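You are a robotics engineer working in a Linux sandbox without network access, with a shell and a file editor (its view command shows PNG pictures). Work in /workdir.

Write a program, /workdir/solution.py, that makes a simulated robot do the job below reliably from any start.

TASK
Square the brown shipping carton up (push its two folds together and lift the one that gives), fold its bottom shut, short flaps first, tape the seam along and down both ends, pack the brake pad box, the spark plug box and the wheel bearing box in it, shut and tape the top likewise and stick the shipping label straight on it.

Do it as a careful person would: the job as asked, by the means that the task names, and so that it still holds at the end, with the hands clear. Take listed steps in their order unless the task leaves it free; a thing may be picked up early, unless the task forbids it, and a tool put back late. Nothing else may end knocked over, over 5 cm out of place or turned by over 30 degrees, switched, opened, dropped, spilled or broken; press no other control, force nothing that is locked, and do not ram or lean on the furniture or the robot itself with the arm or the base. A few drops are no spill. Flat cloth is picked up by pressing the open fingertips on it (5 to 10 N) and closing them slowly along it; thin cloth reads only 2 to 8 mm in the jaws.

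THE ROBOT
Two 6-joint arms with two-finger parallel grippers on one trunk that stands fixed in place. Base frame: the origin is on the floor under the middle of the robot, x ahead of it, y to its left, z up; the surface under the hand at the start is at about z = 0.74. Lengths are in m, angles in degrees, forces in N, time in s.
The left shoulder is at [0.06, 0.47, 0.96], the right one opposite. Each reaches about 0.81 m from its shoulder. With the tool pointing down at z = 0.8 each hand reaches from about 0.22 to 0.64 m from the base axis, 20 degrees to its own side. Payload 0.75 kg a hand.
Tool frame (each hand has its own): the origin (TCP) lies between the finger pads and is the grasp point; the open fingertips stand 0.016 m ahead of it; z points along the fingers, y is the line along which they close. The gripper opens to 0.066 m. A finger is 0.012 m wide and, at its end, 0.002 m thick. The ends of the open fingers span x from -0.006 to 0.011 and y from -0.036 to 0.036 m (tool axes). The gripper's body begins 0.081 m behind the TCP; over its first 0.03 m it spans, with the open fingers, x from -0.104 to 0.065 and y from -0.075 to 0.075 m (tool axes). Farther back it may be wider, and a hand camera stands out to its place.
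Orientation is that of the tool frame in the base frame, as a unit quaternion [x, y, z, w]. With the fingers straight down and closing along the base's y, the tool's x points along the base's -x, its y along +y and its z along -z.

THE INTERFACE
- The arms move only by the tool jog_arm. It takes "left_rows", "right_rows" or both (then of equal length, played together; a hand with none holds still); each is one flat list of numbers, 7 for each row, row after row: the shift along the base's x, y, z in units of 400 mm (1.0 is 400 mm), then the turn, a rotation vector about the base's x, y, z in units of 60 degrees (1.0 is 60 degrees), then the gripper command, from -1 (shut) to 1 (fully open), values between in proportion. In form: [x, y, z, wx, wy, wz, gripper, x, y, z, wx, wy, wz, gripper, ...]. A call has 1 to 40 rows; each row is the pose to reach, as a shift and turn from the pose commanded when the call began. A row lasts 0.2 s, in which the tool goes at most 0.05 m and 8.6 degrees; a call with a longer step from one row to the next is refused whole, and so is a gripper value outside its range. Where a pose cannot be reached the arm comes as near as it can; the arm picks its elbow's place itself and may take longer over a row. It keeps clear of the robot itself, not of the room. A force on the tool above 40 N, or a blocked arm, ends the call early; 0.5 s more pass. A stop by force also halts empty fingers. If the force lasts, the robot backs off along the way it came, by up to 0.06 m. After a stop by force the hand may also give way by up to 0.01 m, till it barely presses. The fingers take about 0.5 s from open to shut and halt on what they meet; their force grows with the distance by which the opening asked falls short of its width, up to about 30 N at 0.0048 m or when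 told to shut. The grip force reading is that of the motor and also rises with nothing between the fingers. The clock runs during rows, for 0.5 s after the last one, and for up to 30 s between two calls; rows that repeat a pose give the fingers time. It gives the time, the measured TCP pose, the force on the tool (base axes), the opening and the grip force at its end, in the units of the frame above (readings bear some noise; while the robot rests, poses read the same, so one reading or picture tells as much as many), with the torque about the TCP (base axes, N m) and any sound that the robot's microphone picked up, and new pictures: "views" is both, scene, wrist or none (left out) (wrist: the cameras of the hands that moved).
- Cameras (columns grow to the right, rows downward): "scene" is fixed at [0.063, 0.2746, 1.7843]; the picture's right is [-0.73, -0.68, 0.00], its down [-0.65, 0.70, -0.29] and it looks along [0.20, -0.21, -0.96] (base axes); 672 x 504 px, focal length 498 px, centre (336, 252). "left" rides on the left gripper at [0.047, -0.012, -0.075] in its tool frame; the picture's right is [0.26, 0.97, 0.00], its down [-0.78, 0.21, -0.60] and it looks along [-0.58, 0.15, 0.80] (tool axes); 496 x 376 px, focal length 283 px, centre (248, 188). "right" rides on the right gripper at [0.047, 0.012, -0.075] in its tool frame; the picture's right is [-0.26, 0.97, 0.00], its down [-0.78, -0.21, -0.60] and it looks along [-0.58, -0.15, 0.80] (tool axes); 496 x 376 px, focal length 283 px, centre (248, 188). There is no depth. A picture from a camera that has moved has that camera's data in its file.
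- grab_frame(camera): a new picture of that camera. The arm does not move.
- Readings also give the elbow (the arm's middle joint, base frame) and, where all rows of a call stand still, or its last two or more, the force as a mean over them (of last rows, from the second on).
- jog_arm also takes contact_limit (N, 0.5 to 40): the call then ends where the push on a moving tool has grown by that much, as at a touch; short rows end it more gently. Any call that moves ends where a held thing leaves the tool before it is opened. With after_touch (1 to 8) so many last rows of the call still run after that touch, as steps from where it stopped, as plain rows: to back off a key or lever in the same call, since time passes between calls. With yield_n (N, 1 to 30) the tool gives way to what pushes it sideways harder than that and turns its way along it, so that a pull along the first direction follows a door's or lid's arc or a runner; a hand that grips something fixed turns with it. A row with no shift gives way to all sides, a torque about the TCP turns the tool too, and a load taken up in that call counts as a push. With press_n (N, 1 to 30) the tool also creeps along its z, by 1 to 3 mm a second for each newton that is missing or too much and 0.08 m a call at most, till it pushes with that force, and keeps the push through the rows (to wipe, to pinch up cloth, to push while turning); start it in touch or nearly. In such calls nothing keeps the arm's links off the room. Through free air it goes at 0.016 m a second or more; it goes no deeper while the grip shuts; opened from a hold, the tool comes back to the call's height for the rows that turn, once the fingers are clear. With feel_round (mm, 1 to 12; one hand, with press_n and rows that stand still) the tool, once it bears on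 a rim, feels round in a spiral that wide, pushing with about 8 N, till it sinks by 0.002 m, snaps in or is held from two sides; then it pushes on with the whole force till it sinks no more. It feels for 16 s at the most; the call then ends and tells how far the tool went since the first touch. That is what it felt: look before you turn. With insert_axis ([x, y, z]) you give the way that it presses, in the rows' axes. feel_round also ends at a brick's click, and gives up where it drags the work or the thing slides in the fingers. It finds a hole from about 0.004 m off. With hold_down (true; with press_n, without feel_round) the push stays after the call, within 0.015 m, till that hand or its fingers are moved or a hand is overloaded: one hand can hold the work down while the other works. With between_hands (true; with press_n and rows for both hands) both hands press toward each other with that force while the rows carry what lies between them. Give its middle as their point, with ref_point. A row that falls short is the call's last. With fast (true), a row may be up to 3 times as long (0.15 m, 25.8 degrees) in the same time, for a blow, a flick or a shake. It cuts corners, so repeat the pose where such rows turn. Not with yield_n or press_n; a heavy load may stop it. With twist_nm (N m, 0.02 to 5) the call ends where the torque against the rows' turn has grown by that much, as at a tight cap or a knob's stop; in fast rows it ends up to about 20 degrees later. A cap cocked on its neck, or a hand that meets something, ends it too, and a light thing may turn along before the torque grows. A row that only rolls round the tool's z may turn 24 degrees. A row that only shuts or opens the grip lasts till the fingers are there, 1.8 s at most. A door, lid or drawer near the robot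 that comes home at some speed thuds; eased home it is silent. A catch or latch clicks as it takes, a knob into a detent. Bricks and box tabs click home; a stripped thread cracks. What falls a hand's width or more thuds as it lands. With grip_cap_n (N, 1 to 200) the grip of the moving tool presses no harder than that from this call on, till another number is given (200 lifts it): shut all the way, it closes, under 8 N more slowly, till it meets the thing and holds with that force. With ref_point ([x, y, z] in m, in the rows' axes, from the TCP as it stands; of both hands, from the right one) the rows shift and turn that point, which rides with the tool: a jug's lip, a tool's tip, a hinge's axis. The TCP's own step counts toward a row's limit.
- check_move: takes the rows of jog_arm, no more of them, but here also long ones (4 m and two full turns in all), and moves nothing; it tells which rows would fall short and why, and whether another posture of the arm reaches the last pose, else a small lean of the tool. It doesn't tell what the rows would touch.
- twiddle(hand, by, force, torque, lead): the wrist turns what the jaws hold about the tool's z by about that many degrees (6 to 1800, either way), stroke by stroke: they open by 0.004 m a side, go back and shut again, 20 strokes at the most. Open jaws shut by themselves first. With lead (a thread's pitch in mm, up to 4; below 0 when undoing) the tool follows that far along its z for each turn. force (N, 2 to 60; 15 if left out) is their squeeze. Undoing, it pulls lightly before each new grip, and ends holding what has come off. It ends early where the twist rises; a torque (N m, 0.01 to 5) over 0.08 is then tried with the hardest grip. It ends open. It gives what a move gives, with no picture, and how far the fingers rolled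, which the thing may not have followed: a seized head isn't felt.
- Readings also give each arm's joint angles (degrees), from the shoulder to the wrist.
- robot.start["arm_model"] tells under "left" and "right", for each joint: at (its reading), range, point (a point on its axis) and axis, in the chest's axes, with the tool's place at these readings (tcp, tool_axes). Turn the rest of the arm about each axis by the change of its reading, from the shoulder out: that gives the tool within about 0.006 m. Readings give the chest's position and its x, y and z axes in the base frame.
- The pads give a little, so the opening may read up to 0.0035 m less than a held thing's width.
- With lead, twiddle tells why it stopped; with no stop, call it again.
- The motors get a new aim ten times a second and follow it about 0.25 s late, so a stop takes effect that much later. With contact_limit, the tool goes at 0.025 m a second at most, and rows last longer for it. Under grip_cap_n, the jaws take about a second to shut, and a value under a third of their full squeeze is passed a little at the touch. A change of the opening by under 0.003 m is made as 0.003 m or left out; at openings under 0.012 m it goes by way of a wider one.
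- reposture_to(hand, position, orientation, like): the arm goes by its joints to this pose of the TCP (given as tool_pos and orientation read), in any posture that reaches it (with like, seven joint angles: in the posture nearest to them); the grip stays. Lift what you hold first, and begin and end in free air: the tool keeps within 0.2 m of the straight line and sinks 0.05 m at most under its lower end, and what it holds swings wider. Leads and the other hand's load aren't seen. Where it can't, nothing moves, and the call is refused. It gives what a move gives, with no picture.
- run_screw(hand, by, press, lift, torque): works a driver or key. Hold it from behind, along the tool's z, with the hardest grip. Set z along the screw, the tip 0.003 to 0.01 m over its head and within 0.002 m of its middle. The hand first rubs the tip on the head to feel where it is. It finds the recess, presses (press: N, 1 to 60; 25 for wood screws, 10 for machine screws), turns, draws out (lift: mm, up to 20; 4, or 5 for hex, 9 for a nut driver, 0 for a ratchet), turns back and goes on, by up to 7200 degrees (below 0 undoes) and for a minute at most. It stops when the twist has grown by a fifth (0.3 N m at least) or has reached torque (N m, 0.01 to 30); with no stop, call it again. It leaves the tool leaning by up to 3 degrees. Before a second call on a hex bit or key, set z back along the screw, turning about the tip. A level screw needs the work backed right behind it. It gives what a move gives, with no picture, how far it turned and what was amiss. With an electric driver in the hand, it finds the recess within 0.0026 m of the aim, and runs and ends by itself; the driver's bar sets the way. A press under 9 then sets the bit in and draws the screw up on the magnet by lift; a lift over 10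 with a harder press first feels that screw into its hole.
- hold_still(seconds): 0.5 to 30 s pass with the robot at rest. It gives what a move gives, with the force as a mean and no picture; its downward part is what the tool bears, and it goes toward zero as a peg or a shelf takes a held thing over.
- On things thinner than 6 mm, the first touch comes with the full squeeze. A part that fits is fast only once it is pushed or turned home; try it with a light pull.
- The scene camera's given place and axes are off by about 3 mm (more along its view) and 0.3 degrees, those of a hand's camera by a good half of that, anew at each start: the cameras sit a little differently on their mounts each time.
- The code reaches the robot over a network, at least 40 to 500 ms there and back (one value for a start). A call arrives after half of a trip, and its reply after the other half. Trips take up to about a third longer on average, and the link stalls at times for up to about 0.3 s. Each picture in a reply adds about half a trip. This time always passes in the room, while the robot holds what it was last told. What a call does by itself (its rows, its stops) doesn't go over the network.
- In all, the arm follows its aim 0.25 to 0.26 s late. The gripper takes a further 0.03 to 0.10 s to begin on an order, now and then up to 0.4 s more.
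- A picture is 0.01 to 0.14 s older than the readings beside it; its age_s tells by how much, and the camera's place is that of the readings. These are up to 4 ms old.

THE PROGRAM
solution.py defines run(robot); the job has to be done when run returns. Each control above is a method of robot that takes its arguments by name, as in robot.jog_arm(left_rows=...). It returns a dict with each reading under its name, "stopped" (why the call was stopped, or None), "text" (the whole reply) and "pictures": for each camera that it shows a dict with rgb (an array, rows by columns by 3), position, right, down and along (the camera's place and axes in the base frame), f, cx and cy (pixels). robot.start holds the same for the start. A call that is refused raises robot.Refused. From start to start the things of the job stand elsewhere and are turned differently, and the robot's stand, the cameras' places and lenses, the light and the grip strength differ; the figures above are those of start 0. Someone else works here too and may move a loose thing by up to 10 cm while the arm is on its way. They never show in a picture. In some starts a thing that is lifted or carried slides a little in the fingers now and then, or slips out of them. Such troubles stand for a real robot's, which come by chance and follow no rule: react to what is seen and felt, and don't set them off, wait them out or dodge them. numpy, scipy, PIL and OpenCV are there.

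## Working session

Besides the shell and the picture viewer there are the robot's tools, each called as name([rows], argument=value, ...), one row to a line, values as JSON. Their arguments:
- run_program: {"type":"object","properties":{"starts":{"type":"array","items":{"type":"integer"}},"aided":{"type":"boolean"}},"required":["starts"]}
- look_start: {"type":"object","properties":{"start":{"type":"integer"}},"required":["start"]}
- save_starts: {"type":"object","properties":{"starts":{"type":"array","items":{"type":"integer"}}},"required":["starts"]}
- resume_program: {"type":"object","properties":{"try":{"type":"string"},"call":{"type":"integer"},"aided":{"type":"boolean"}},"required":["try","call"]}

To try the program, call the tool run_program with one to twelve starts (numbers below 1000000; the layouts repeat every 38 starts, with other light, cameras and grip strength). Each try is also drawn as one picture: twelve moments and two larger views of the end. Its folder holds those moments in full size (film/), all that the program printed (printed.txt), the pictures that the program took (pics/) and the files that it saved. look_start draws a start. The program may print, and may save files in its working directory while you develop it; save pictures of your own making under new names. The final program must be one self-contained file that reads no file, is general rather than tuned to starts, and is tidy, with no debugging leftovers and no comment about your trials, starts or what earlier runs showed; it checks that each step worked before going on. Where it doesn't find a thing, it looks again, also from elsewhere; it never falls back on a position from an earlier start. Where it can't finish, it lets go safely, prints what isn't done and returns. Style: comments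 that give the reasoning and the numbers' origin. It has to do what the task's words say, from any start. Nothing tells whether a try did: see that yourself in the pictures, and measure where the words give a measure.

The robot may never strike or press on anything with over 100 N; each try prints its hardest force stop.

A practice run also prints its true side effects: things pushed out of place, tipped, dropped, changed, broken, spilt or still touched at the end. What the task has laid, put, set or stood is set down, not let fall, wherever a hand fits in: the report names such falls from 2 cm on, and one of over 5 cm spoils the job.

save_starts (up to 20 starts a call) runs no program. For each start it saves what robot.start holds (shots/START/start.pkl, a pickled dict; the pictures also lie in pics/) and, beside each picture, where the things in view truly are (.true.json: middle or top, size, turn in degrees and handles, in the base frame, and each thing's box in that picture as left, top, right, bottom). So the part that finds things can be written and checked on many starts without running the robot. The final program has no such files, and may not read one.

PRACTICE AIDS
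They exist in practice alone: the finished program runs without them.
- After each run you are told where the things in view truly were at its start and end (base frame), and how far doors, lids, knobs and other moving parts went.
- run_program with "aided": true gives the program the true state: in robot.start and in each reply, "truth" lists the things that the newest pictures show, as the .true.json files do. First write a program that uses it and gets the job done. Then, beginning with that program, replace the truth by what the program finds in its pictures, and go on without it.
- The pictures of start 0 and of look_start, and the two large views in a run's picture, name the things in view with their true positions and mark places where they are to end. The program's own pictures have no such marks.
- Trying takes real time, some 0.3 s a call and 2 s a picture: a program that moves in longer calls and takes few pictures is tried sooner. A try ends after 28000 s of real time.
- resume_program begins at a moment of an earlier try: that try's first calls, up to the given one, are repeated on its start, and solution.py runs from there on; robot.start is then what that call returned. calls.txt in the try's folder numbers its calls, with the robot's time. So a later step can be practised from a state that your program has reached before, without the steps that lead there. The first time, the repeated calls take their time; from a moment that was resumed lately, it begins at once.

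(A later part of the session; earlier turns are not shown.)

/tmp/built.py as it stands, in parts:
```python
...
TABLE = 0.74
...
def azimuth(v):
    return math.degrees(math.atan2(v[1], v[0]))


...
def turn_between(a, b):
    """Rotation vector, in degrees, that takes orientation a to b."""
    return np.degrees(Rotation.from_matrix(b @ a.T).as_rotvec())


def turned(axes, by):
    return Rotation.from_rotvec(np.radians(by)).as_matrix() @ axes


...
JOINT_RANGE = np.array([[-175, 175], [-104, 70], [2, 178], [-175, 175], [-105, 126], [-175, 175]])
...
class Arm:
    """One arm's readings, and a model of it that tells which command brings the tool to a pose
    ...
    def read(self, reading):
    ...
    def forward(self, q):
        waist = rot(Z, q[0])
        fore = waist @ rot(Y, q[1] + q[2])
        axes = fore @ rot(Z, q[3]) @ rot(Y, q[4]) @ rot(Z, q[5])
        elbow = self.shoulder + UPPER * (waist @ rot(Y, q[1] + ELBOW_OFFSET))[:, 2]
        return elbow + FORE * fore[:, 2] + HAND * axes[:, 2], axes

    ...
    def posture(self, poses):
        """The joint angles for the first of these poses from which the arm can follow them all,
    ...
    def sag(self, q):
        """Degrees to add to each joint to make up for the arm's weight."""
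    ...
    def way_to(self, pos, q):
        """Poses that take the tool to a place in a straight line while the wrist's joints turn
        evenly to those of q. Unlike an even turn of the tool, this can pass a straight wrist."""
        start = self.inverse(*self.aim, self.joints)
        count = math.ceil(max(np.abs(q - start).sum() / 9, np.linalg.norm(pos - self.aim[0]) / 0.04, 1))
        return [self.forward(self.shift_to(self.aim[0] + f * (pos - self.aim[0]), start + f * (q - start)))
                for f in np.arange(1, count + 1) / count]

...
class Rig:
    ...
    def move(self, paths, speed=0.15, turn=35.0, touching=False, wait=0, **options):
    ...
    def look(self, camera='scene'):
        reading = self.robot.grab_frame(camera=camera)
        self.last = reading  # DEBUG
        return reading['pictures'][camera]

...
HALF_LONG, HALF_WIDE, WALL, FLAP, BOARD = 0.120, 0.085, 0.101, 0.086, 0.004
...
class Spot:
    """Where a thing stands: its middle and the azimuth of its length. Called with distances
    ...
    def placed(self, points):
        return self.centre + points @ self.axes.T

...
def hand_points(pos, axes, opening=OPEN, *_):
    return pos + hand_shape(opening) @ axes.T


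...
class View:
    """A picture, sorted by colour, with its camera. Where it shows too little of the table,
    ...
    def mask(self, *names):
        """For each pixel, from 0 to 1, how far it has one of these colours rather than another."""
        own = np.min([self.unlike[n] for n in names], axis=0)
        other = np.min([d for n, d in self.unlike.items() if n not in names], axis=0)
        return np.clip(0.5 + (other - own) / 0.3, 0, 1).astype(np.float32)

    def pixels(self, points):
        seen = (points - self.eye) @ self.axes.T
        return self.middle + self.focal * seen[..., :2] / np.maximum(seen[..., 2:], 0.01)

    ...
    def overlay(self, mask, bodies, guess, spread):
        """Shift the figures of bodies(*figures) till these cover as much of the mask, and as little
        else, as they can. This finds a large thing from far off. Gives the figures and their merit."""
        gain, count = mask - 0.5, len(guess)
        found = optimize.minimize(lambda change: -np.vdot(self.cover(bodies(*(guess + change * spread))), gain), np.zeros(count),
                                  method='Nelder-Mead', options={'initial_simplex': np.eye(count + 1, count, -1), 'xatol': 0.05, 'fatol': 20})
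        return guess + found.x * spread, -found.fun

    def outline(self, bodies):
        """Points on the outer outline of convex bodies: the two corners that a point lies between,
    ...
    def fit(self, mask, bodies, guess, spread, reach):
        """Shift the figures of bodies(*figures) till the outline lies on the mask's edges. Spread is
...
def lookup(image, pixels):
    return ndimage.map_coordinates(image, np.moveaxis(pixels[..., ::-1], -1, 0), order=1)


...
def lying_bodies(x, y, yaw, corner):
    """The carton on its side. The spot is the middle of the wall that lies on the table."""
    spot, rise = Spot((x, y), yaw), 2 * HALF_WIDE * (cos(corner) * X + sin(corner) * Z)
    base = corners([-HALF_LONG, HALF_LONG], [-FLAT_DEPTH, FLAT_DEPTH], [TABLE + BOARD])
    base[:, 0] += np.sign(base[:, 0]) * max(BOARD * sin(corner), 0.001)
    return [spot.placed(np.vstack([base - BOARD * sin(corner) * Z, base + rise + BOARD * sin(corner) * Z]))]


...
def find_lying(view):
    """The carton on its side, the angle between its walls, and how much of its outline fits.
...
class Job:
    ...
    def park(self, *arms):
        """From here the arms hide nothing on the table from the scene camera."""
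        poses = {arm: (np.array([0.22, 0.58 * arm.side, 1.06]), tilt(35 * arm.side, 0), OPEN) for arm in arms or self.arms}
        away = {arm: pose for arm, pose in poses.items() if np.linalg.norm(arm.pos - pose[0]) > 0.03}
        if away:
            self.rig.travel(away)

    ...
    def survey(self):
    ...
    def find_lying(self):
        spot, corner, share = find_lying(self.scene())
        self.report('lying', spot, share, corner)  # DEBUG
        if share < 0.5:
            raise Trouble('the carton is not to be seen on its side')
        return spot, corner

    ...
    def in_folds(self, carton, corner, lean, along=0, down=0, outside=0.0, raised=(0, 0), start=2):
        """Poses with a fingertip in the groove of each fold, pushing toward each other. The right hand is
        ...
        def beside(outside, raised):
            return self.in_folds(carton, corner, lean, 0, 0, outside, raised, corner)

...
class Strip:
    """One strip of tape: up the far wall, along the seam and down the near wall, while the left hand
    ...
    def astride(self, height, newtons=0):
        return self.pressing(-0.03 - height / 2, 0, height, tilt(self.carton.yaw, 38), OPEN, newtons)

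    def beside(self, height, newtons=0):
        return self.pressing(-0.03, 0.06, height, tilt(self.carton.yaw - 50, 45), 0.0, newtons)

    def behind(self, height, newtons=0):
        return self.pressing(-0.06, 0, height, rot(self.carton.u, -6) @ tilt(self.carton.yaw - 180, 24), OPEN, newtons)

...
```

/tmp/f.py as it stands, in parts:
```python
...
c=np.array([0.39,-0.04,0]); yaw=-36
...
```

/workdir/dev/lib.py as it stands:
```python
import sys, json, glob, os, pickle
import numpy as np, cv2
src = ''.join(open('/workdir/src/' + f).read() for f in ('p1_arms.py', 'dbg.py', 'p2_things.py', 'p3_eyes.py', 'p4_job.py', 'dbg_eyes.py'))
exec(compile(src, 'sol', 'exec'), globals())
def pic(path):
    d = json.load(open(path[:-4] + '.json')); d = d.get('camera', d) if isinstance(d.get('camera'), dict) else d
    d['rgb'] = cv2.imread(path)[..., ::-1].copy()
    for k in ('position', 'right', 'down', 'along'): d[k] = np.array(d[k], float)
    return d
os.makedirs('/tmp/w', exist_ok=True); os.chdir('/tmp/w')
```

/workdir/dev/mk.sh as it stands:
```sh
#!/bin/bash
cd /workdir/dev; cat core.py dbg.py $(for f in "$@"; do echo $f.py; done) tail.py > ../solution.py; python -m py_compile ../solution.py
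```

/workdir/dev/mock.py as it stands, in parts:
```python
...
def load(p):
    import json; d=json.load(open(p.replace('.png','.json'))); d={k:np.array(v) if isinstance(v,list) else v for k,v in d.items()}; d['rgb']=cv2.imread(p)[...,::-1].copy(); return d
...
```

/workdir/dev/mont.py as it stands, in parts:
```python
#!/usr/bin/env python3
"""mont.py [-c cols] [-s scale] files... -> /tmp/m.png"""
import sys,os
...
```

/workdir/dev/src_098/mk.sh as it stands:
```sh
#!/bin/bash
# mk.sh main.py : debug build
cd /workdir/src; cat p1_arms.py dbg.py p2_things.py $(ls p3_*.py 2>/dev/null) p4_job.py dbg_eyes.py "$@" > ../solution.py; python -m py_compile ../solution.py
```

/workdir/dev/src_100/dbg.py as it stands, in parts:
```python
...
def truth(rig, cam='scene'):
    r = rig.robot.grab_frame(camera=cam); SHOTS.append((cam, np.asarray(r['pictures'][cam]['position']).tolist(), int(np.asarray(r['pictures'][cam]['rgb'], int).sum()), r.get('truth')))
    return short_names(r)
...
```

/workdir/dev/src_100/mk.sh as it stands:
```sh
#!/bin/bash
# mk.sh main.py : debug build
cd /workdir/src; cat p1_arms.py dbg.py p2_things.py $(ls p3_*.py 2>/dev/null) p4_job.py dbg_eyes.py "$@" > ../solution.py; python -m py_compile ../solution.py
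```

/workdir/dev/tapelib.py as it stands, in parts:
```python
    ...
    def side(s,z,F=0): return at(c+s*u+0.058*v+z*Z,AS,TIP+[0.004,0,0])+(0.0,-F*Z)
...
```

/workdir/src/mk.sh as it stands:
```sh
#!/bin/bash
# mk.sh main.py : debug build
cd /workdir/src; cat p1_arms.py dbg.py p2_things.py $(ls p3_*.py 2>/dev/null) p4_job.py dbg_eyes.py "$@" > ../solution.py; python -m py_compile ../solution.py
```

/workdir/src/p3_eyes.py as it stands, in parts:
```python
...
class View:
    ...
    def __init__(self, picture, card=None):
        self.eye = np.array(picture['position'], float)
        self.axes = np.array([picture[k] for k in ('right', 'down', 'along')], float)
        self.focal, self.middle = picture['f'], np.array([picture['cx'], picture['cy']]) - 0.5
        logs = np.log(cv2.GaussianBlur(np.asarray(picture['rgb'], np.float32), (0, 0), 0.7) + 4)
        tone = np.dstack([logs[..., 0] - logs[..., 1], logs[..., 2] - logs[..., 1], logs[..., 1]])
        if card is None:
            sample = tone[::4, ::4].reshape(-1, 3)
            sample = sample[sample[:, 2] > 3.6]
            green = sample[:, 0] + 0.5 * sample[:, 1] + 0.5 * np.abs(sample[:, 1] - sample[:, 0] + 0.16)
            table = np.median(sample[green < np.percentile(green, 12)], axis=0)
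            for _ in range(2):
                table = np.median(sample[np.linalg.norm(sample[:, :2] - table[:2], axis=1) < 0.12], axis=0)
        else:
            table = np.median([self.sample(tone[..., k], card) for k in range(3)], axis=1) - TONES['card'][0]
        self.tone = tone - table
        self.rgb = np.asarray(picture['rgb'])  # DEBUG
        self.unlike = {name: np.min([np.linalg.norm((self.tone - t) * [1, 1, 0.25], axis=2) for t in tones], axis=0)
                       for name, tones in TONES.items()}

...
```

```bash
cd /workdir; ls runs/101_start8/pics/*scene.png | xargs -n1 basename | tr '\n' ' ' | sed 's/_scene.png//g' | cut -c1-400; python - <<'EOF'
import glob,json
for s,ts in ((8,(264.6,268.2,287.6)),(3,(58.9,))):
    L=[l.split() for l in open(f'/workdir/runs/101_start{s}/calls.txt') if 'grab_frame' in l]
    P=sorted(p for p in glob.glob(f'/workdir/runs/101_start{s}/pics/*.png') if '000_' not in p)
    print(len(L),len(P),[P[min(range(len(L)),key=lambda i:abs(float(L[i][1])-t))] for t in ts])
EOF
cat > dev/at.py <<'EOF'
#!/usr/bin/env python3
"""at.py RUN START:t[,t..] ... [-z half] : crops of the pictures taken at those times, round the work place -> /tmp/m.png"""
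import sys, glob, json, cv2, numpy as np
a = sys.argv[1:]; half, cols, ctr = 110, 4, [0.35, 0, 0.86]
for f in ('-z', '-c', '-p'):
    if f in a:
        i = a.index(f); v = a[i + 1]; del a[i:i + 2]
        if f == '-z': half = int(v)
        elif f == '-c': cols = int(v)
        else: ctr = list(map(float, v.split(',')))
ims = []
for item in a[1:]:
    s, ts = item.split(':'); d = f'/workdir/runs/{a[0]}_start{s}'
    L = [l.split() for l in open(d + '/calls.txt') if 'grab_frame' in l]; P = sorted((p for p in glob.glob(d + '/pics/*.png') if '/000_' not in p), key=lambda p: int(p.split('/')[-1].split('_')[0]))
    for t in map(float, ts.split(',')):
        p = P[min(range(len(L)), key=lambda i: abs(float(L[i][1]) - t))]; im = cv2.imread(p); c = json.load(open(p[:-4] + '.json')); c = c['camera'] if isinstance(c.get('camera'), dict) else c
        if 'scene' in p:
            q = np.array(ctr) - c['position']; x, y = (int(c['c' + k] + c['f'] * (q @ c[n]) / (q @ c['along'])) for k, n in (('x', 'right'), ('y', 'down')))
            im = cv2.copyMakeBorder(im, 300, 300, 300, 300, 0)[y + 300 - half:y + 300 + half, x + 300 - half:x + 300 + half]
        im = cv2.resize(im, (360, 360), interpolation=cv2.INTER_CUBIC); cv2.putText(im, f'{s}:{t:.0f} ' + p.split('/')[-1][:3], (4, 18), 0, 0.55, (255, 255, 255), 1); ims.append(im)
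cols = min(cols, len(ims)); ims += [ims[0] * 0] * (-len(ims) % cols)
cv2.imwrite('/tmp/m.png', np.vstack([np.hstack(ims[i:i + cols]) for i in range(0, len(ims), cols)]))
EOF
chmod +x dev/at.py; dev/at.py 101 8:264.6,268.2,287.6 3:58.9 -z 90 -p 0.33,0.04,0.9
```

```text
000 003 004 007 016 019 037 043 046 048 056 060 064 065 069 074 076 078 083 084 086 099 100 104 110 112 114 119 122 124 133 137 142 144 145 160 171 186 187 201 211 217 230 231 248 256 262 274 275 289 299 305 
58 58 ['/workdir/runs/101_start8/pics/133_scene.png', '/workdir/runs/101_start8/pics/137_scene.png', '/workdir/runs/101_start8/pics/142_scene.png']
18 18 ['/workdir/runs/101_start3/pics/027_scene.png']
```

View /tmp/m.png

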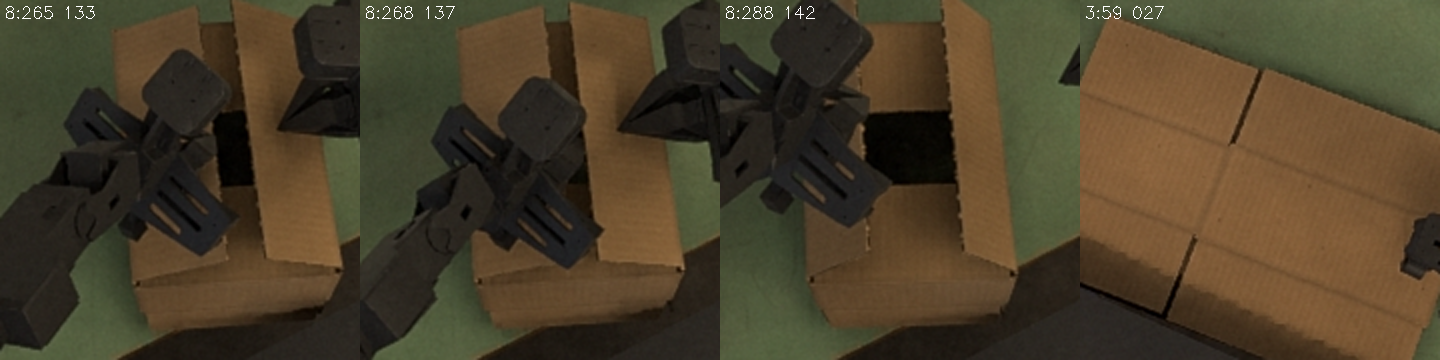

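```bash
cd /workdir
cat > dev/cal_run.py <<'EOF'
CAM = {'left': ([0.047, -0.012, -0.075], [[0.26, 0.97, 0], [-0.78, 0.21, -0.6], [-0.58, 0.15, 0.8]]), 'right': ([0.047, 0.012, -0.075], [[-0.26, 0.97, 0], [-0.78, -0.21, -0.6], [-0.58, -0.15, 0.8]])}
def poses_for(arm, middle, n, rng):
    out = []
    while len(out) < n:
        q = rng.uniform(JOINT_RANGE[:, 0] + 15, JOINT_RANGE[:, 1] - 15); q[0] = azimuth(middle - arm.shoulder) + rng.uniform(-25, 25); q[1] = rng.uniform(-30, 55); q[2] = rng.uniform(35, 130)
        pos, axes = arm.forward(q); eye = pos + axes @ CAM[arm.name][0]; s = np.array(CAM[arm.name][1]) @ axes.T @ (middle - eye)
        if abs(q[4]) < 15 or not 0.3 < s[2] < 0.42 or abs(s[0] / s[2]) > 0.2 or not -0.3 < s[1] / s[2] < -0.1 or eye[2] < 1.02: continue
        P = hand_points(pos, axes)
        if P[:, 2].min() < 0.92 or P[:, 0].max() > 0.55: continue
        out.append(q)
    return sorted(out, key=lambda q: q[3])
@guarded
def run(robot):
    j = Job(robot); rig = j.rig; j.survey(); c, k = j.find_lying(); rng = np.random.default_rng(1)
    DATA.append(dict(scene=rig.last['pictures']['scene'], truth=rig.last.get('truth'), model=robot.start['arm_model']))
    for arm in j.arms:
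        for q in poses_for(arm, c(HALF_WIDE, 0, TABLE), 16, rng):
            try:
                rig.move({arm: arm.way_to(np.r_[arm.aim[0][:2], 1.1], arm.joints)}, speed=0.25, turn=42)
                rig.move({arm: arm.way_to(np.r_[arm.forward(q)[0][:2], 1.1], q)}, speed=0.25, turn=42)
                rig.move({arm: arm.way_to(arm.forward(q)[0], q)}, speed=0.25, turn=42)
            except Trouble as t: print(t); continue
            r = robot.hold_still(seconds=0.5); p = rig.look(arm.name)
            DATA.append(dict(arm=arm.name, picture=p, q=r[arm.name + '_joint angles'], pos=r[arm.name + '_tool_pos'], quat=r[arm.name + '_orientation'], truth=rig.last.get('truth')))
        j.park()
EOF
src/mk.sh /workdir/dev/cal_run.py; cat > /tmp/a.py <<'EOF'
exec(open('/workdir/dev/lib.py').read()); exec(open('/workdir/dev/cal_run.py').read())
import time; t=time.time()
st=pickle.load(open('/workdir/shots/0/start.pkl','rb'))
print(np.round(poses_for(Arm('left',st),np.array([0.4,0,0.74]),16,np.random.default_rng(1))).astype(int)[::2].tolist(), time.time()-t)
print(st['arm_model']['left'])
EOF
python /tmp/a.py
```

```text
[[-62, 35, 55, -154, -74, -32], [-65, 1, 118, -134, -25, -11], [-41, 22, 77, -20, 51, -147], [-46, 35, 46, -8, 105, 37], [-69, 26, 58, 1, 82, -66], [-68, 46, 41, 20, 78, 155], [-72, 41, 42, 31, 84, 130], [-36, -7, 124, 113, -40, 152]] 2.046478748321533
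{'at': [8.19, -7.41, 0.0, 110.85, -0.03, 77.69, 8.21], 'range': [[-175.0, 175.0], [-104.0, 70.0], [0.0, 0.0], [2.0, 178.0], [-175.0, 175.0], [-105.0, 126.0], [-175.0, 175.0]], 'point': [[0.06, 0.47, -0.0481], [0.06, 0.47, 0.0], [0.06, 0.47, 0.0], [0.0801, 0.4671, 0.3052], [0.2727, 0.4394, 0.2587], [0.3689, 0.4255, 0.2355], [0.3669, 0.4259, 0.1307]], 'axis': [[0.0, 0.0, -1.0], [0.1425, 0.9898, 0.0], [0.0, 0.0, 0.0], [0.1425, 0.9898, 0.0], [-0.9627, 0.1386, 0.2324], [0.1426, 0.9898, 0.0005], [0.0194, -0.0033, 0.9998]], 'slides': [False, False, False, False, False, False, False], 'tcp': [0.3652, 0.4262, 0.0357], 'tool_axes': [[-0.9998, -0.001, 0.0186], [-0.001, 1.0, 0.0033], [-0.0186, 0.0033, -0.9998]]}
```

run_program(starts=[1,2,3,8], aided=true)

```text
start 1: the program ran to its end; ended at 441 s after 178 calls; force stops 0; side effects: none; picture: runs/102_start1/film.png
truly, at the start (base frame, m): brown shipping carton middle [0.358, 0.055, 0.742], turned -90.0 degrees; brake pad box middle [0.321, 0.306, 0.755], turned 114.0 degrees; brown shipping carton inside top [0.313, 0.055, 0.828], turned -90.0 degrees; spark plug box middle [0.223, 0.28, 0.752], turned -94.0 degrees; wheel bearing box middle [0.223, -0.34, 0.752], turned -84.0 degrees; shipping label middle [0.443, 0.305, 0.815], turned -90.0 degrees; brown shipping carton back wall middle [0.358, -0.115, 0.752], turned to 178.0 degrees (shut 90.0, open 0.0); brown shipping carton back bottom flap middle [0.264, -0.115, 0.752], turned to 0.0 degrees (shut 90.0, open 0.0); label feeder middle [0.469, 0.305, 0.777], turned -90.0 degrees; brown shipping carton back top flap middle [0.452, -0.115, 0.752], turned to 0.0 degrees (shut 90.0, open 0.0); brown shipping carton left wall middle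 [0.358, 0.09, 0.749], turned to 2.0 degrees (shut 90.0, open 0.0); brown shipping carton front bottom flap middle [0.264, 0.055, 0.742], turned to 0.0 degrees (shut 90.0, open 0.0); brown shipping carton front top flap middle [0.452, 0.055, 0.742], turned to 0.0 degrees (shut 90.0, open 0.0); brown shipping carton left bottom flap middle [0.268, 0.09, 0.749], turned to 0.0 degrees (shut 90.0, open 0.0); brown shipping carton left top flap middle [0.448, 0.09, 0.749], turned to 0.0 degrees (shut 90.0, open 0.0); red tape gun middle [0.382, -0.381, 0.769], turned 10.0 degrees
truly, at the end (base frame, m): brake pad box middle [0.321, 0.306, 0.755], turned 114.0 degrees; brown shipping carton inside top [0.313, 0.055, 0.828], turned -90.0 degrees; spark plug box middle [0.223, 0.28, 0.752], turned -94.0 degrees; wheel bearing box middle [0.223, -0.34, 0.752], turned -84.0 degrees; shipping label middle [0.443, 0.305, 0.815], turned -90.0 degrees; red tape gun middle [0.382, -0.381, 0.769], turned 10.0 degrees
truly, parts that move: brown shipping carton back wall turns from 90 (shut) to 0 (open) degrees: 178 at the start, 178 to 178 on the way, 178 at the end; brown shipping carton back bottom flap turns from 90 (shut) to 0 (open) degrees: 0 at the start, 0 to 0 on the way, 0 at the end; brown shipping carton back top flap turns from 90 (shut) to 0 (open) degrees: 0 at the start, 0 to 0 on the way, 0 at the end; brown shipping carton left wall turns from 90 (shut) to 0 (open) degrees: 2 at the start, 2 to 2 on the way, 2 at the end; brown shipping carton front bottom flap turns from 90 (shut) to 0 (open) degrees: 0 at the start, 0 to 0 on the way, 0 at the end; brown shipping carton front top flap turns from 90 (shut) to 0 (open) degrees: 0 at the start, 0 to 0 on the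 way, 0 at the end; brown shipping carton left bottom flap turns from 90 (shut) to 0 (open) degrees: 0 at the start, 0 to 0 on the way, 0 at the end; brown shipping carton left top flap turns from 90 (shut) to 0 (open) degrees: 0 at the start, 0 to 0 on the way, 0 at the end

start 2: the program ran to its end; ended at 336 s after 171 calls; force stops 0; side effects: none; picture: runs/102_start2/film.png
truly, at the start (base frame, m): brown shipping carton middle [0.414, 0.14, 0.742], turned -73.0 degrees; brake pad box middle [0.331, 0.478, 0.755], turned 15.0 degrees; brown shipping carton inside top [0.371, 0.127, 0.828], turned -73.0 degrees; spark plug box middle [0.379, 0.335, 0.752], turned -84.0 degrees; wheel bearing box middle [0.352, -0.208, 0.752], turned -86.0 degrees; shipping label middle [0.582, 0.318, 0.815], turned -74.0 degrees; brown shipping carton back bottom flap middle [0.374, -0.05, 0.752], turned to 0.0 degrees (shut 90.0, open 0.0); brown shipping carton front bottom flap middle [0.324, 0.112, 0.742], turned to 0.0 degrees (shut 90.0, open 0.0); brown shipping carton left bottom flap middle [0.318, 0.147, 0.749], turned to 0.0 degrees (shut 90.0, open 0.0); brown shipping carton back wall middle [0.464, -0.023, 0.752], turned to 178.0 degrees (shut 90.0, open 0.0); brown shipping carton left wall middle [0.404, 0.173, 0.749], turned to 2.0 degrees (shut 90.0, open 0.0); brown shipping carton left top flap middle [0.49, 0.2, 0.749], turned to 0.0 degrees (shut 90.0, open 0.0); brown shipping carton back top flap middle [0.554, 0.005, 0.752], turned to 0.0 degrees (shut 90.0, open 0.0); label feeder middle [0.607, 0.325, 0.777], turned -74.0 degrees; brown shipping carton front top flap middle [0.504, 0.167, 0.742], turned to 0.0 degrees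 (shut 90.0, open 0.0); red tape gun middle [0.433, -0.31, 0.769], turned 10.0 degrees
truly, at the end (base frame, m): brake pad box middle [0.331, 0.478, 0.755], turned 15.0 degrees; brown shipping carton inside top [0.371, 0.127, 0.828], turned -73.0 degrees; spark plug box middle [0.379, 0.335, 0.752], turned -84.0 degrees; wheel bearing box middle [0.352, -0.208, 0.752], turned -86.0 degrees; shipping label middle [0.582, 0.318, 0.815], turned -74.0 degrees
truly, parts that move: brown shipping carton back bottom flap turns from 90 (shut) to 0 (open) degrees: 0 at the start, 0 to 0 on the way, 0 at the end; brown shipping carton front bottom flap turns from 90 (shut) to 0 (open) degrees: 0 at the start, 0 to 0 on the way, 0 at the end; brown shipping carton left bottom flap turns from 90 (shut) to 0 (open) degrees: 0 at the start, 0 to 0 on the way, 0 at the end; brown shipping carton back wall turns from 90 (shut) to 0 (open) degrees: 178 at the start, 178 to 178 on the way, 178 at the end; brown shipping carton left wall turns from 90 (shut) to 0 (open) degrees: 2 at the start, 2 to 2 on the way, 2 at the end; brown shipping carton left top flap turns from 90 (shut) to 0 (open) degrees: 0 at the start, 0 to 0 on the way, 0 at the end; brown shipping carton back top flap turns from 90 (shut) to 0 (open) degrees: 0 at the start, 0 to 0 on the way, 0 at the end; brown shipping carton front top flap turns from 90 (shut) to 0 (open) degrees: 0 at the start, 0 to 0 on the way, 0 at the end

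start 3: the program ran to its end; ended at 421 s after 172 calls; force stops 0; side effects: none; picture: runs/102_start3/film.png
truly, at the start (base frame, m): brake pad box middle [0.388, 0.351, 0.755], turned -105.0 degrees; brown shipping carton inside top [0.301, 0.112, 0.828], turned -74.0 degrees; spark plug box middle [0.284, 0.379, 0.752], turned -124.0 degrees; wheel bearing box middle [0.393, -0.192, 0.752], turned -75.0 degrees; shipping label middle [0.483, 0.412, 0.815], turned -86.0 degrees; label feeder middle [0.509, 0.414, 0.777], turned -86.0 degrees; brown shipping carton back bottom flap middle [0.301, -0.065, 0.752], turned to 0.0 degrees (shut 90.0, open 0.0); brown shipping carton back wall middle [0.391, -0.039, 0.752], turned to 178.0 degrees (shut 90.0, open 0.0); brown shipping carton left top flap middle [0.42, 0.183, 0.749], turned to 0.0 degrees (shut 90.0, open 0.0); brown shipping carton front bottom flap middle [0.253, 0.098, 0.742], turned to 0.0 degrees (shut 90.0, open 0.0); brown shipping carton left bottom flap middle [0.247, 0.133, 0.749], turned to 0.0 degrees (shut 90.0, open 0.0); brown shipping carton left wall middle [0.334, 0.158, 0.749], turned to 2.0 degrees (shut 90.0, open 0.0); brown shipping carton front top flap middle [0.434, 0.151, 0.742], turned to 0.0 degrees (shut 90.0, open 0.0); brown shipping carton back top flap middle [0.481, -0.012, 0.752], turned to 0.0 degrees (shut 90.0, open 0.0)
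truly, at the end (base frame, m): brake pad box middle [0.388, 0.351, 0.755], turned -105.0 degrees; brown shipping carton inside top [0.301, 0.112, 0.828], turned -74.0 degrees; spark plug box middle [0.284, 0.379, 0.752], turned -124.0 degrees; wheel bearing box middle [0.393, -0.192, 0.752], turned -75.0 degrees; shipping label middle [0.483, 0.412, 0.815], turned -86.0 degrees; label feeder middle [0.509, 0.414, 0.777], turned -86.0 degrees; red tape gun middle [0.444, -0.35, 0.769], turned -5.0 degrees
truly, parts that move: brown shipping carton back bottom flap turns from 90 (shut) to 0 (open) degrees: 0 at the start, 0 to 0 on the way, 0 at the end; brown shipping carton back wall turns from 90 (shut) to 0 (open) degrees: 178 at the start, 178 to 178 on the way, 178 at the end; brown shipping carton left top flap turns from 90 (shut) to 0 (open) degrees: 0 at the start, 0 to 0 on the way, 0 at the end; brown shipping carton front bottom flap turns from 90 (shut) to 0 (open) degrees: 0 at the start, 0 to 0 on the way, 0 at the end; brown shipping carton left bottom flap turns from 90 (shut) to 0 (open) degrees: 0 at the start, 0 to 0 on the way, 0 at the end; brown shipping carton left wall turns from 90 (shut) to 0 (open) degrees: 2 at the start, 2 to 2 on the way, 2 at the end; brown shipping carton front top flap turns from 90 (shut) to 0 (open) degrees: 0 at the start, 0 to 0 on the way, 0 at the end; brown shipping carton back top flap turns from 90 (shut) to 0 (open) degrees: 0 at the start, 0 to 0 on the way, 0 at the end

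start 8: the program ran to its end; ended at 376 s after 175 calls; force stops 0; side effects: none; picture: runs/102_start8/film.png
truly, at the start (base frame, m): brown shipping carton middle [0.458, 0.105, 0.742], turned -90.0 degrees; brake pad box middle [0.38, 0.299, 0.755], turned 151.0 degrees; brown shipping carton inside top [0.413, 0.105, 0.828], turned -90.0 degrees; spark plug box middle [0.537, 0.257, 0.752], turned 174.0 degrees; wheel bearing box middle [0.323, -0.29, 0.752], turned -84.0 degrees; shipping label middle [0.543, 0.355, 0.815], turned -90.0 degrees; brown shipping carton back bottom flap middle [0.364, -0.065, 0.752], turned to 0.0 degrees (shut 90.0, open 0.0); brown shipping carton front bottom flap middle [0.364, 0.105, 0.742], turned to 0.0 degrees (shut 90.0, open 0.0); brown shipping carton back wall middle [0.458, -0.065, 0.752], turned to 178.0 degrees (shut 90.0, open 0.0); brown shipping carton left bottom flap middle [0.368, 0.14, 0.749], turned to 0.0 degrees (shut 90.0, open 0.0); label feeder middle [0.569, 0.355, 0.777], turned -90.0 degrees; brown shipping carton left wall middle [0.458, 0.14, 0.749], turned to 2.0 degrees (shut 90.0, open 0.0); brown shipping carton back top flap middle [0.552, -0.065, 0.752], turned to 0.0 degrees (shut 90.0, open 0.0); brown shipping carton front top flap middle [0.552, 0.105, 0.742], turned to 0.0 degrees (shut 90.0, open 0.0); brown shipping carton left top flap middle [0.548, 0.14, 0.749], turned to 0.0 degrees (shut 90.0, open 0.0); red tape gun middle [0.482, -0.331, 0.769], turned 10.0 degrees
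truly, at the end (base frame, m): brake pad box middle [0.38, 0.299, 0.755], turned 151.0 degrees; brown shipping carton inside top [0.413, 0.105, 0.828], turned -90.0 degrees; spark plug box middle [0.537, 0.257, 0.752], turned 174.0 degrees; wheel bearing box middle [0.323, -0.29, 0.752], turned -84.0 degrees; shipping label middle [0.543, 0.355, 0.815], turned -90.0 degrees
truly, parts that move: brown shipping carton back bottom flap turns from 90 (shut) to 0 (open) degrees: 0 at the start, 0 to 0 on the way, 0 at the end; brown shipping carton front bottom flap turns from 90 (shut) to 0 (open) degrees: 0 at the start, 0 to 0 on the way, 0 at the end; brown shipping carton back wall turns from 90 (shut) to 0 (open) degrees: 178 at the start, 178 to 178 on the way, 178 at the end; brown shipping carton left bottom flap turns from 90 (shut) to 0 (open) degrees: 0 at the start, 0 to 0 on the way, 0 at the end; brown shipping carton left wall turns from 90 (shut) to 0 (open) degrees: 2 at the start, 2 to 2 on the way, 2 at the end; brown shipping carton back top flap turns from 90 (shut) to 0 (open) degrees: 0 at the start, 0 to 0 on the way, 0 at the end; brown shipping carton front top flap turns from 90 (shut) to 0 (open) degrees: 0 at the start, 0 to 0 on the way, 0 at the end; brown shipping carton left top flap turns from 90 (shut) to 0 (open) degrees: 0 at the start, 0 to 0 on the way, 0 at the end
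```

```bash
cd /workdir; cat > dev/cal1.py <<'EOF'
exec(open('/workdir/dev/lib.py').read())
TRUE={1:Spot((0.358,0.055),-90),2:Spot((0.414,0.14),-73),3:Spot((0.3435,0.1245),-73.7),8:Spot((0.458,0.105),-90)}
def camfit(p,c):
    v=View(p); body=lying_bodies(*c.centre[:2],c.yaw,2)[0]; mask=np.maximum(v.mask('card'),0.5*v.mask('dark'))
    def moved(*f):  # camera truly at eye+f[3:], turned by f[:3]
        return [v.eye+(body-v.eye-(f[3:] or 0))@turned(np.eye(3),f[:3])]
    t,_=v.overlay(mask,moved,np.zeros(3),np.array([4,4,4.]))
    f,share=v.fit(v.mask('card'),moved,np.r_[t,0,0,0],np.array([6,6,6,.03,.03,.03]),0.025)
    return f,share,v,moved(*f)
out=[];ims=[]
for s in TRUE:
    D=pickle.load(open(f'/workdir/runs/102_start{s}/data.pkl','rb'))
    for i,d in enumerate(D[1:]):
        f,share,v,b=camfit(d['picture'],TRUE[s]); out.append(dict(s=s,arm=d['arm'],q=d['q'],pos=d['pos'],quat=d['quat'],eye=v.eye,axes=v.axes,f=f,share=share))
        if s==2 and i%4==0:
            im=np.ascontiguousarray(v.rgb[...,::-1]); P=np.vstack(b); a,bb,t,n=v.outline(b)
            for q in v.pixels(P[a]+t*(P[bb]-P[a])): cv2.circle(im,(int(q[0]),int(q[1])),2,(255,255,0),-1)
            ims.append(cv2.resize(im,None,fx=0.55,fy=0.55,interpolation=cv2.INTER_AREA))
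    print(s,np.round([o['share'] for o in out if o['s']==s],1).tolist())
pickle.dump(out,open('/workdir/dev/cal102.pkl','wb')); cv2.imwrite('/tmp/m.png',np.vstack([np.hstack(ims[:4]),np.hstack(ims[4:8])]))
EOF
time python dev/cal1.py | sed 's/0\././g; s/,//g'
```

```text
1 [.7 .8 .8 .8 .8 .9 .8 .8 .8 .7 .7 .7 .7 .7 .7 .8 .8 .7 .8 .8 .8 .7 .8 .9 .8 .7 .8 .8 .8 .6 .8 .8]
2 [.8 .8 .7 .9 .9 .8 .8 .8 .8 .6 .7 .7 .8 .8 .8 .7 .6 .7 .8 .7 .7 .9 .8 .8 .8 1.0 .7 .7 .8 .7 .7 .8]
3 [.8 .8 .8 .7 .7 .7 .8 .8 .8 .8 .8 .6 .7 .7 .7 .8 .8 .7 .7 .8 .8 .8 .8 .8 .8 .8 .7 .7 .8 .7 .8 .7]
8 [.8 .9 .7 .8 .8 .9 .8 .7 .9 .7 .7 .7 .9 .8 .8 .7 .8 .8 .8 .8 .9 .8 .9 .8 .7 .8 .7 .8 .8 .8 .8 .8]
real	0m15.241s
user	0m15.365s
sys	0m0.206s
```

View /tmp/m.png

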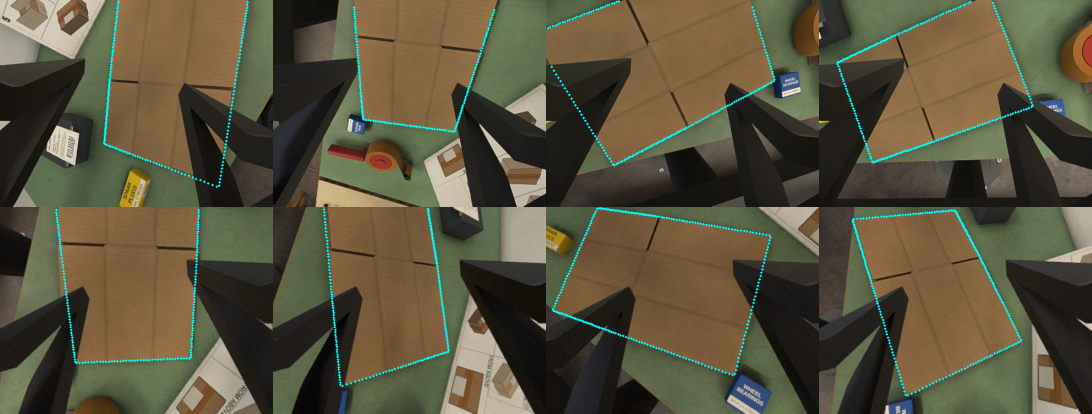

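```bash
cd /workdir; cat > dev/cal2.py <<'EOF'
exec(open('/workdir/dev/lib.py').read())
TRUE={1:Spot((0.358,0.055),-90),2:Spot((0.414,0.14),-73),3:Spot((0.3435,0.1245),-73.7),8:Spot((0.458,0.105),-90)}
O=pickle.load(open('/workdir/dev/cal102.pkl','rb')); st=pickle.load(open('/workdir/shots/0/start.pkl','rb')); A={n:Arm(n,st) for n in ('left','right')}
def proj(P,eye,axes): s=(P-eye)@axes.T; return 283*s[:,:2]/s[:,2:]
for o in O:
    a=A[o['arm']]; q=np.delete(o['q'],2).astype(float); q[[0,3,5]]*=-a.side; o['j']=q
    c=TRUE[o['s']]; K=c.placed(np.array([[-.121,-.1365,.746],[.291,-.1365,.746],[.291,.1365,.746],[-.121,.1365,.746]]))
    t=np.linspace(.03,.97,15)[:,None]; P=np.vstack([K[i]+t*(K[i-1]-K[i]) for i in range(4)]); Dd=np.vstack([0*t+K[i-1]-K[i] for i in range(4)])
    eye,axes=o['eye']+o['f'][3:],turned(o['axes'].T,o['f'][:3]).T; px=proj(P,eye,axes); d=proj(P+1e-3*Dd,eye,axes)-px; n=d[:,::-1]*[1,-1]/np.linalg.norm(d,axis=1)[:,None]
    ok=(abs(px[:,0])<240)&(abs(px[:,1])<180); o.update(P=P[ok],px=px[ok],n=n[ok],sides=sum(ok[15*i:15*i+15].sum()>3 for i in range(4)))
    pos,R=a.forward(q); o['fk']=(pos,R); o['tip']=o['f'][3:]+(turned(np.eye(3),o['f'][:3])-np.eye(3))@(pos-o['eye'])
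    o['g']=-a.sag(q); o['g'][5]=R[2,1]
print('fk vs read', np.abs([o['fk'][0]-o['pos'] for o in O]).max(), np.abs([turn_between(o['fk'][1],Rotation.from_quat(o['quat']).as_matrix()) for o in O]).max())
def res(o,dq):
    pos,R=A[o['arm']].forward(o['j']+dq); T=R@o['fk'][1].T
    return ((proj(o['P'],pos+T@(o['eye']-o['fk'][0]),o['axes']@T.T)-o['px'])*o['n']).sum(1), pos-o['fk'][0], turn_between(o['fk'][1],R)
def go(name,n,model,prior):
    print(name)
    for s in TRUE:
        for arm in A:
            S=[o for o in O if o['s']==s and o['arm']==arm]
            x=optimize.least_squares(lambda x:np.hstack([res(o,model(x,o))[0] for o in S]+[x/prior*3]),np.zeros(n)).x
            R=[res(o,model(x,o)) for o in S]; full=[i for i,o in enumerate(S) if o['sides']==4]
            print(s,arm[0],'px %.1f -> %.1f'%(np.hstack([res(o,0)[0] for o in S]).std(),np.hstack([r[0] for r in R]).std()),'tip %.1f -> %.1f'%tuple(1000*np.sqrt(np.mean([np.sum((S[i]['tip']-k*R[i][1])**2) for i in full])) for k in (0,1)),'deg %.1f -> %.1f'%tuple(np.sqrt(np.mean([np.sum((S[i]['f'][:3]-k*R[i][2])**2) for i in full])) for k in (0,1)),' '.join('%.1f'%v for v in x))
if __name__=='__main__':
    go('offsets',6,lambda x,o:x,3)
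    go('+play',11,lambda x,o:x[:6]+np.r_[0,x[6:8]*o['g'][1:3],x[8:]*np.tanh(o['g'][3:]/[.03,.03,.2])],3)
EOF
python dev/cal2.py
```

```text
fk vs read 0.001084384757039425 0.23740151091748268
offsets
1 l px 11.1 -> 1.9 tip 20.9 -> 21.2 deg 4.6 -> 3.4 1.2 -0.3 0.5 -2.0 0.7 3.8
1 r px 8.5 -> 1.8 tip 22.3 -> 18.6 deg 3.8 -> 2.9 -0.7 0.8 -0.7 0.7 1.5 0.3
2 l px 12.2 -> 2.5 tip 17.8 -> 14.1 deg 7.0 -> 2.3 -1.8 0.0 -0.0 3.8 -0.9 2.0
2 r px 6.9 -> 2.1 tip 10.1 -> 10.2 deg 3.0 -> 1.4 0.8 -0.1 0.2 -1.7 -0.9 -1.1
3 l px 16.8 -> 2.2 tip 27.5 -> 21.5 deg 4.4 -> 3.5 0.4 -1.3 1.4 -2.6 -2.7 -0.6
3 r px 6.6 -> 1.3 tip 10.9 -> 9.2 deg 2.0 -> 1.4 0.4 -0.2 0.5 -1.4 -1.0 2.0
8 l px 12.7 -> 1.7 tip 15.3 -> 11.7 deg 3.3 -> 1.6 -1.0 -0.7 0.8 1.1 -2.3 -1.1
8 r px 4.3 -> 1.3 tip 9.8 -> 8.1 deg 1.2 -> 1.2 0.1 0.0 0.2 -1.2 0.3 1.0
+play
1 l px 11.1 -> 1.8 tip 20.9 -> 21.3 deg 4.6 -> 3.4 1.2 -0.1 -0.2 -2.0 0.7 4.0 -0.2 1.2 0.2 -0.0 0.1
1 r px 8.5 -> 1.6 tip 22.3 -> 18.8 deg 3.8 -> 2.9 -0.7 0.8 -1.8 0.7 1.5 0.4 0.0 2.0 0.0 -0.0 -0.2
2 l px 12.2 -> 2.2 tip 17.8 -> 14.1 deg 7.0 -> 2.3 -1.7 0.3 1.1 3.7 -0.8 2.2 -0.4 -1.9 0.0 -0.1 0.4
2 r px 6.9 -> 1.9 tip 10.1 -> 9.9 deg 3.0 -> 1.4 0.8 -0.1 -1.6 -1.6 -0.9 -1.0 0.1 2.9 0.2 0.1 -0.0
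3 l px 16.8 -> 2.1 tip 27.5 -> 21.6 deg 4.4 -> 3.5 0.5 -2.0 2.0 -2.6 -2.7 -0.4 0.7 -0.9 0.1 -0.1 0.5
3 r px 6.6 -> 1.2 tip 10.9 -> 9.0 deg 2.0 -> 1.4 0.4 -0.4 0.5 -1.4 -1.0 2.0 0.2 0.2 0.1 -0.1 -0.0
8 l px 12.7 -> 1.6 tip 15.3 -> 11.6 deg 3.3 -> 1.6 -1.0 -0.7 2.1 1.1 -2.4 -1.0 0.0 -2.3 0.1 0.1 0.0
8 r px 4.3 -> 1.1 tip 9.8 -> 8.1 deg 1.2 -> 1.2 0.1 0.7 0.4 -1.1 0.3 0.9 -0.6 -0.4 -0.1 0.0 0.2
```

```bash
cd /workdir; cat > dev/cal3.py <<'EOF'
__name__='x'; exec(open('/workdir/dev/cal2.py').read())
k=0
for s in TRUE:
    for d in pickle.load(open(f'/workdir/runs/102_start{s}/data.pkl','rb'))[1:]:
        o=O[k]; k+=1; v=View(d['picture']); o['F']=v.focal; v.eye,v.axes=o['eye']+o['f'][3:],turned(o['axes'].T,o['f'][:3]).T; c=TRUE[s]
        K=np.array([[-.121,-.1365,.746],[.291,-.1365,.746],[.291,.1365,.746],[-.121,.1365,.746]]); t=np.linspace(.04,.96,30)[:,None]
        L=np.vstack([K[i]+t*(K[i-1]-K[i]) for i in range(4)]); N=np.repeat([-X,-Y,X,Y],30,0); side=np.repeat(range(4),30)
        P=c.placed(L); px=v.pixels(P); dd=v.pixels(P+1e-3*np.cross(Z,N)@c.axes.T)-px; n=dd[:,::-1]*[1,-1]/np.linalg.norm(dd,axis=1)[:,None]; n*=np.sign(((v.pixels(P+1e-3*N@c.axes.T)-px)*n).sum(1))[:,None]
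        offs=np.arange(-8,8.1,.25); prof=lookup(v.mask('card'),px[:,None]+offs[:,None]*n[:,None]); step=ndimage.correlate1d(prof,np.r_[np.linspace(0,1,8),0,np.linspace(-1,0,8)]/4,axis=1)[:,8:-8]
        e=px+offs[8:-8][step.argmax(1)][:,None]*n; ok=(step.max(1)>.5)&(lookup(v.mask('table'),e+5*n)>.6)&(abs(e-v.middle)<[240,180]).all(1)
        o.update(L=L[ok],N=N[ok],side=side[ok],e=(e-v.middle)[ok],n=n[ok],look=(((P-v.eye)@c.axes*N).sum(1)/(v.eye[2]-.746))[ok])
def res(o,dq,g,h,m=np.zeros(6)):
    pos,R=A[o['arm']].forward(o['j']+dq); T=R@o['fk'][1].T; c=TRUE[o['s']].moved(*h[:2]/1000,h[2])
    P=c.placed(o['L']+o['N']*(g[o['side']]+g[4+o['side']]*np.maximum(o['look'],0)+g[8+o['side']]*np.minimum(o['look'],0))[:,None]/1000)
    s=(P-pos-T@(o['eye']-o['fk'][0])-R@m[:3]/1000)@(turned(np.eye(3),m[3:])@o['axes']@T.T).T; p=s[:,:2]/s[:,2:]; p=p*(1+g[12]/100*(p**2).sum(1))[:,None]
    return ((o['F']*p-o['e'])*o['n']).sum(1)
SS=list(TRUE)
def unpack(x,o): i=SS.index(o['s']); j=2*i+(o['arm']=='right'); return x[30+6*j:36+6*j]+np.r_[0,x[13:15]*o['g'][1:3],x[15:18]*np.tanh(o['g'][3:]/[.03,.03,.2])],x[:13],x[18+3*i:21+3*i],x[78+6*j:84+6*j]
prior=np.r_[[10]*12,5,[1]*5,[.4,.4,.4]*4,[2]*48,[1.2,1.2,1.2,.15,.15,.15]*8]
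r=optimize.least_squares(lambda x:np.hstack([res(o,*unpack(x,o)) for o in O]+[x/prior*2]),np.zeros(126),loss='soft_l1',max_nfev=12); x=r.x
np.set_printoptions(precision=1); print('edges',x[:4],'far',x[4:8],'near',x[8:12],'k1%',x[12],'play',np.round(x[13:18],2).tolist()); print(x[18:30]); print(np.c_[x[30:78].reshape(8,6),x[78:].reshape(8,6)])
print('px',np.median(abs(r.fun))*1.48); pickle.dump((O,x),open('/workdir/dev/cal102b.pkl','wb'))
EOF
time python dev/cal3.py
```

```text
fk vs read 0.001084384757039425 0.23740151091748268
edges [-3.1  0.5 -1.4  1.7] far [-0.2  2.5  4.1  0.6] near [-0.1  0.1 -1.4 -0. ] k1% -1.7440619397106132 play [0.08, -0.48, 0.01, 0.06, -0.07]
[-0.8 -2.7 -0.7 -0.4  0.6 -0.4  0.2  0.2 -0.1  2.   1.  -0.7]
[[ 0.7  0.4  0.3 -1.9  0.7  5.6  0.8  1.  -0.7  0.3 -0.6  1.1]
 [-0.5  0.3 -0.1  1.   1.5  1.3 -5.3 -0.3  4.4 -0.1 -0.1 -0. ]
 [-1.7  1.  -0.4  3.6 -0.9  3.2  3.8  1.2 -2.2  0.  -0.2  0. ]
 [ 0.9  0.4 -0.  -1.8 -0.8 -0.2 -3.5  0.9  1.5  0.1 -0.2 -0. ]
 [ 0.2  0.1  0.6 -2.3 -2.7 -0.3  2.2 -1.7 -1.6  0.1 -0.1 -0.1]
 [ 0.4  0.3  0.4 -1.4 -1.   3.3 -1.8  0.3  0.4 -0.  -0.4  0.5]
 [-1.5  0.7 -0.1  1.5 -2.3 -0.7  1.1 -0.2 -2.4  0.1  0.1  0.1]
 [ 0.1  0.2  0.5 -1.2  0.3  2.  -0.5  1.3  2.   0.1 -0.1  0.1]]
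px 1.451409065988475
real	0m29.354s
user	0m31.431s
sys	0m0.133s
```

```bash
cd /workdir; grep -h "^table" runs/101_start{1,2,8}/printed.txt; cat > dev/cal4.py <<'EOF'
src=open('/workdir/dev/cal3.py').read(); a=src.index('def res'); b=src.index('prior='); part=src[a:b]
__name__='x'; exec(open('/workdir/dev/cal2.py').read()); O,x=pickle.load(open('/workdir/dev/cal102b.pkl','rb')); exec(part)
# per picture residual: extra joint turns; against direction of last move
R=[];prev=None
for o in O:
    dq,g,h,m=unpack(x,o); r0=res(o,dq,g,h,m)
    e=optimize.least_squares(lambda e:np.r_[res(o,dq+e,g,h,m),e*3],np.zeros(6),loss='soft_l1'); R.append(np.r_[e.x,np.median(abs(r0))*1.48,np.median(abs(e.fun))*1.48,np.sign(o['j']-prev) if prev is not None else np.zeros(6)]); prev=o['j']
R=np.array(R); np.set_printoptions(precision=2); print('extra sd',R[:,:6].std(0),'px',R[:,6:8].mean(0),'by dir',(R[:,:6]*R[:,8:]).mean(0))
j=Job(type('R',(),{'start':st})); 
for i,s in enumerate(SS):
    out=[]
    for k,arm in enumerate(j.arms):
        d=x[30+12*i+6*k:36+12*i+6*k]; pos,axes=j.in_folds(Spot((0.37,0.06),-90),2,33)[arm][:2]; q=arm.posture([(pos,axes)])[0]; out.append(np.round(1000*(arm.forward(q+d)[0]-pos)))
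    c=Spot((0.35,0.005),-21); S=Strip(j,c); arm=j.left; d=x[30+12*i:36+12*i]
    for p in (S.astride(0),S.beside(0),S.behind(0)):
        q=arm.posture([p])[0]; f=arm.forward(q+d); e=np.array([0.047,-0.012,-0.075]); out+=[np.round(1000*(f[0]-p[0])@c.axes)]
        if len(out)==3: out+=['eye',np.round(1000*(f[0]+f[1]@e-p[0]-p[1]@e)),np.round(turn_between(p[1],f[1]),1)]
    print(s,*out)
EOF
python dev/cal4.py | sed 's/\. / /g; s/\.\]/]/g; s/  */ /g'
```

```text
table [-0.0018  0.0006]
table [0.0072 0.001 ]
table [0.0058 0.0011]
fk vs read 0.001084384757039425 0.23740151091748268
extra sd [0.25 0.26 0.32 0.29 0.37 0.4 ] px [1.51 1.11] by dir [ 0.01 -0.01 0.01 0.15 -0.02 -0.06]
1 [ 1 2 -1] [-4 -2 -2] [-1 7 -8] eye [ 3 8 -6] [ 3.7 0.7 -2.6] [-0 3 -4] [-2 2 -1]
2 [-9 -3 -9] [-2 2 -3] [ -1 -14 -0] eye [-5 -5 -5] [ 2.8 -3.6 -6.1] [-4 -8 -7] [ 0 -4 -11]
3 [ 7 5 -4] [-1 -2 -4] [-3 -7 -6] eye [-4 -4 -3] [-2.5 2.3 -0.1] [7 5 0] [ 3 -9 -3]
8 [-3 -2 -8] [-5 -4 -4] [ -4 -17 -2] eye [-10 -10 -3] [-1.3 -0.9 -2.9] [ 0 -6 -3] [ 0 -11 -9]
```

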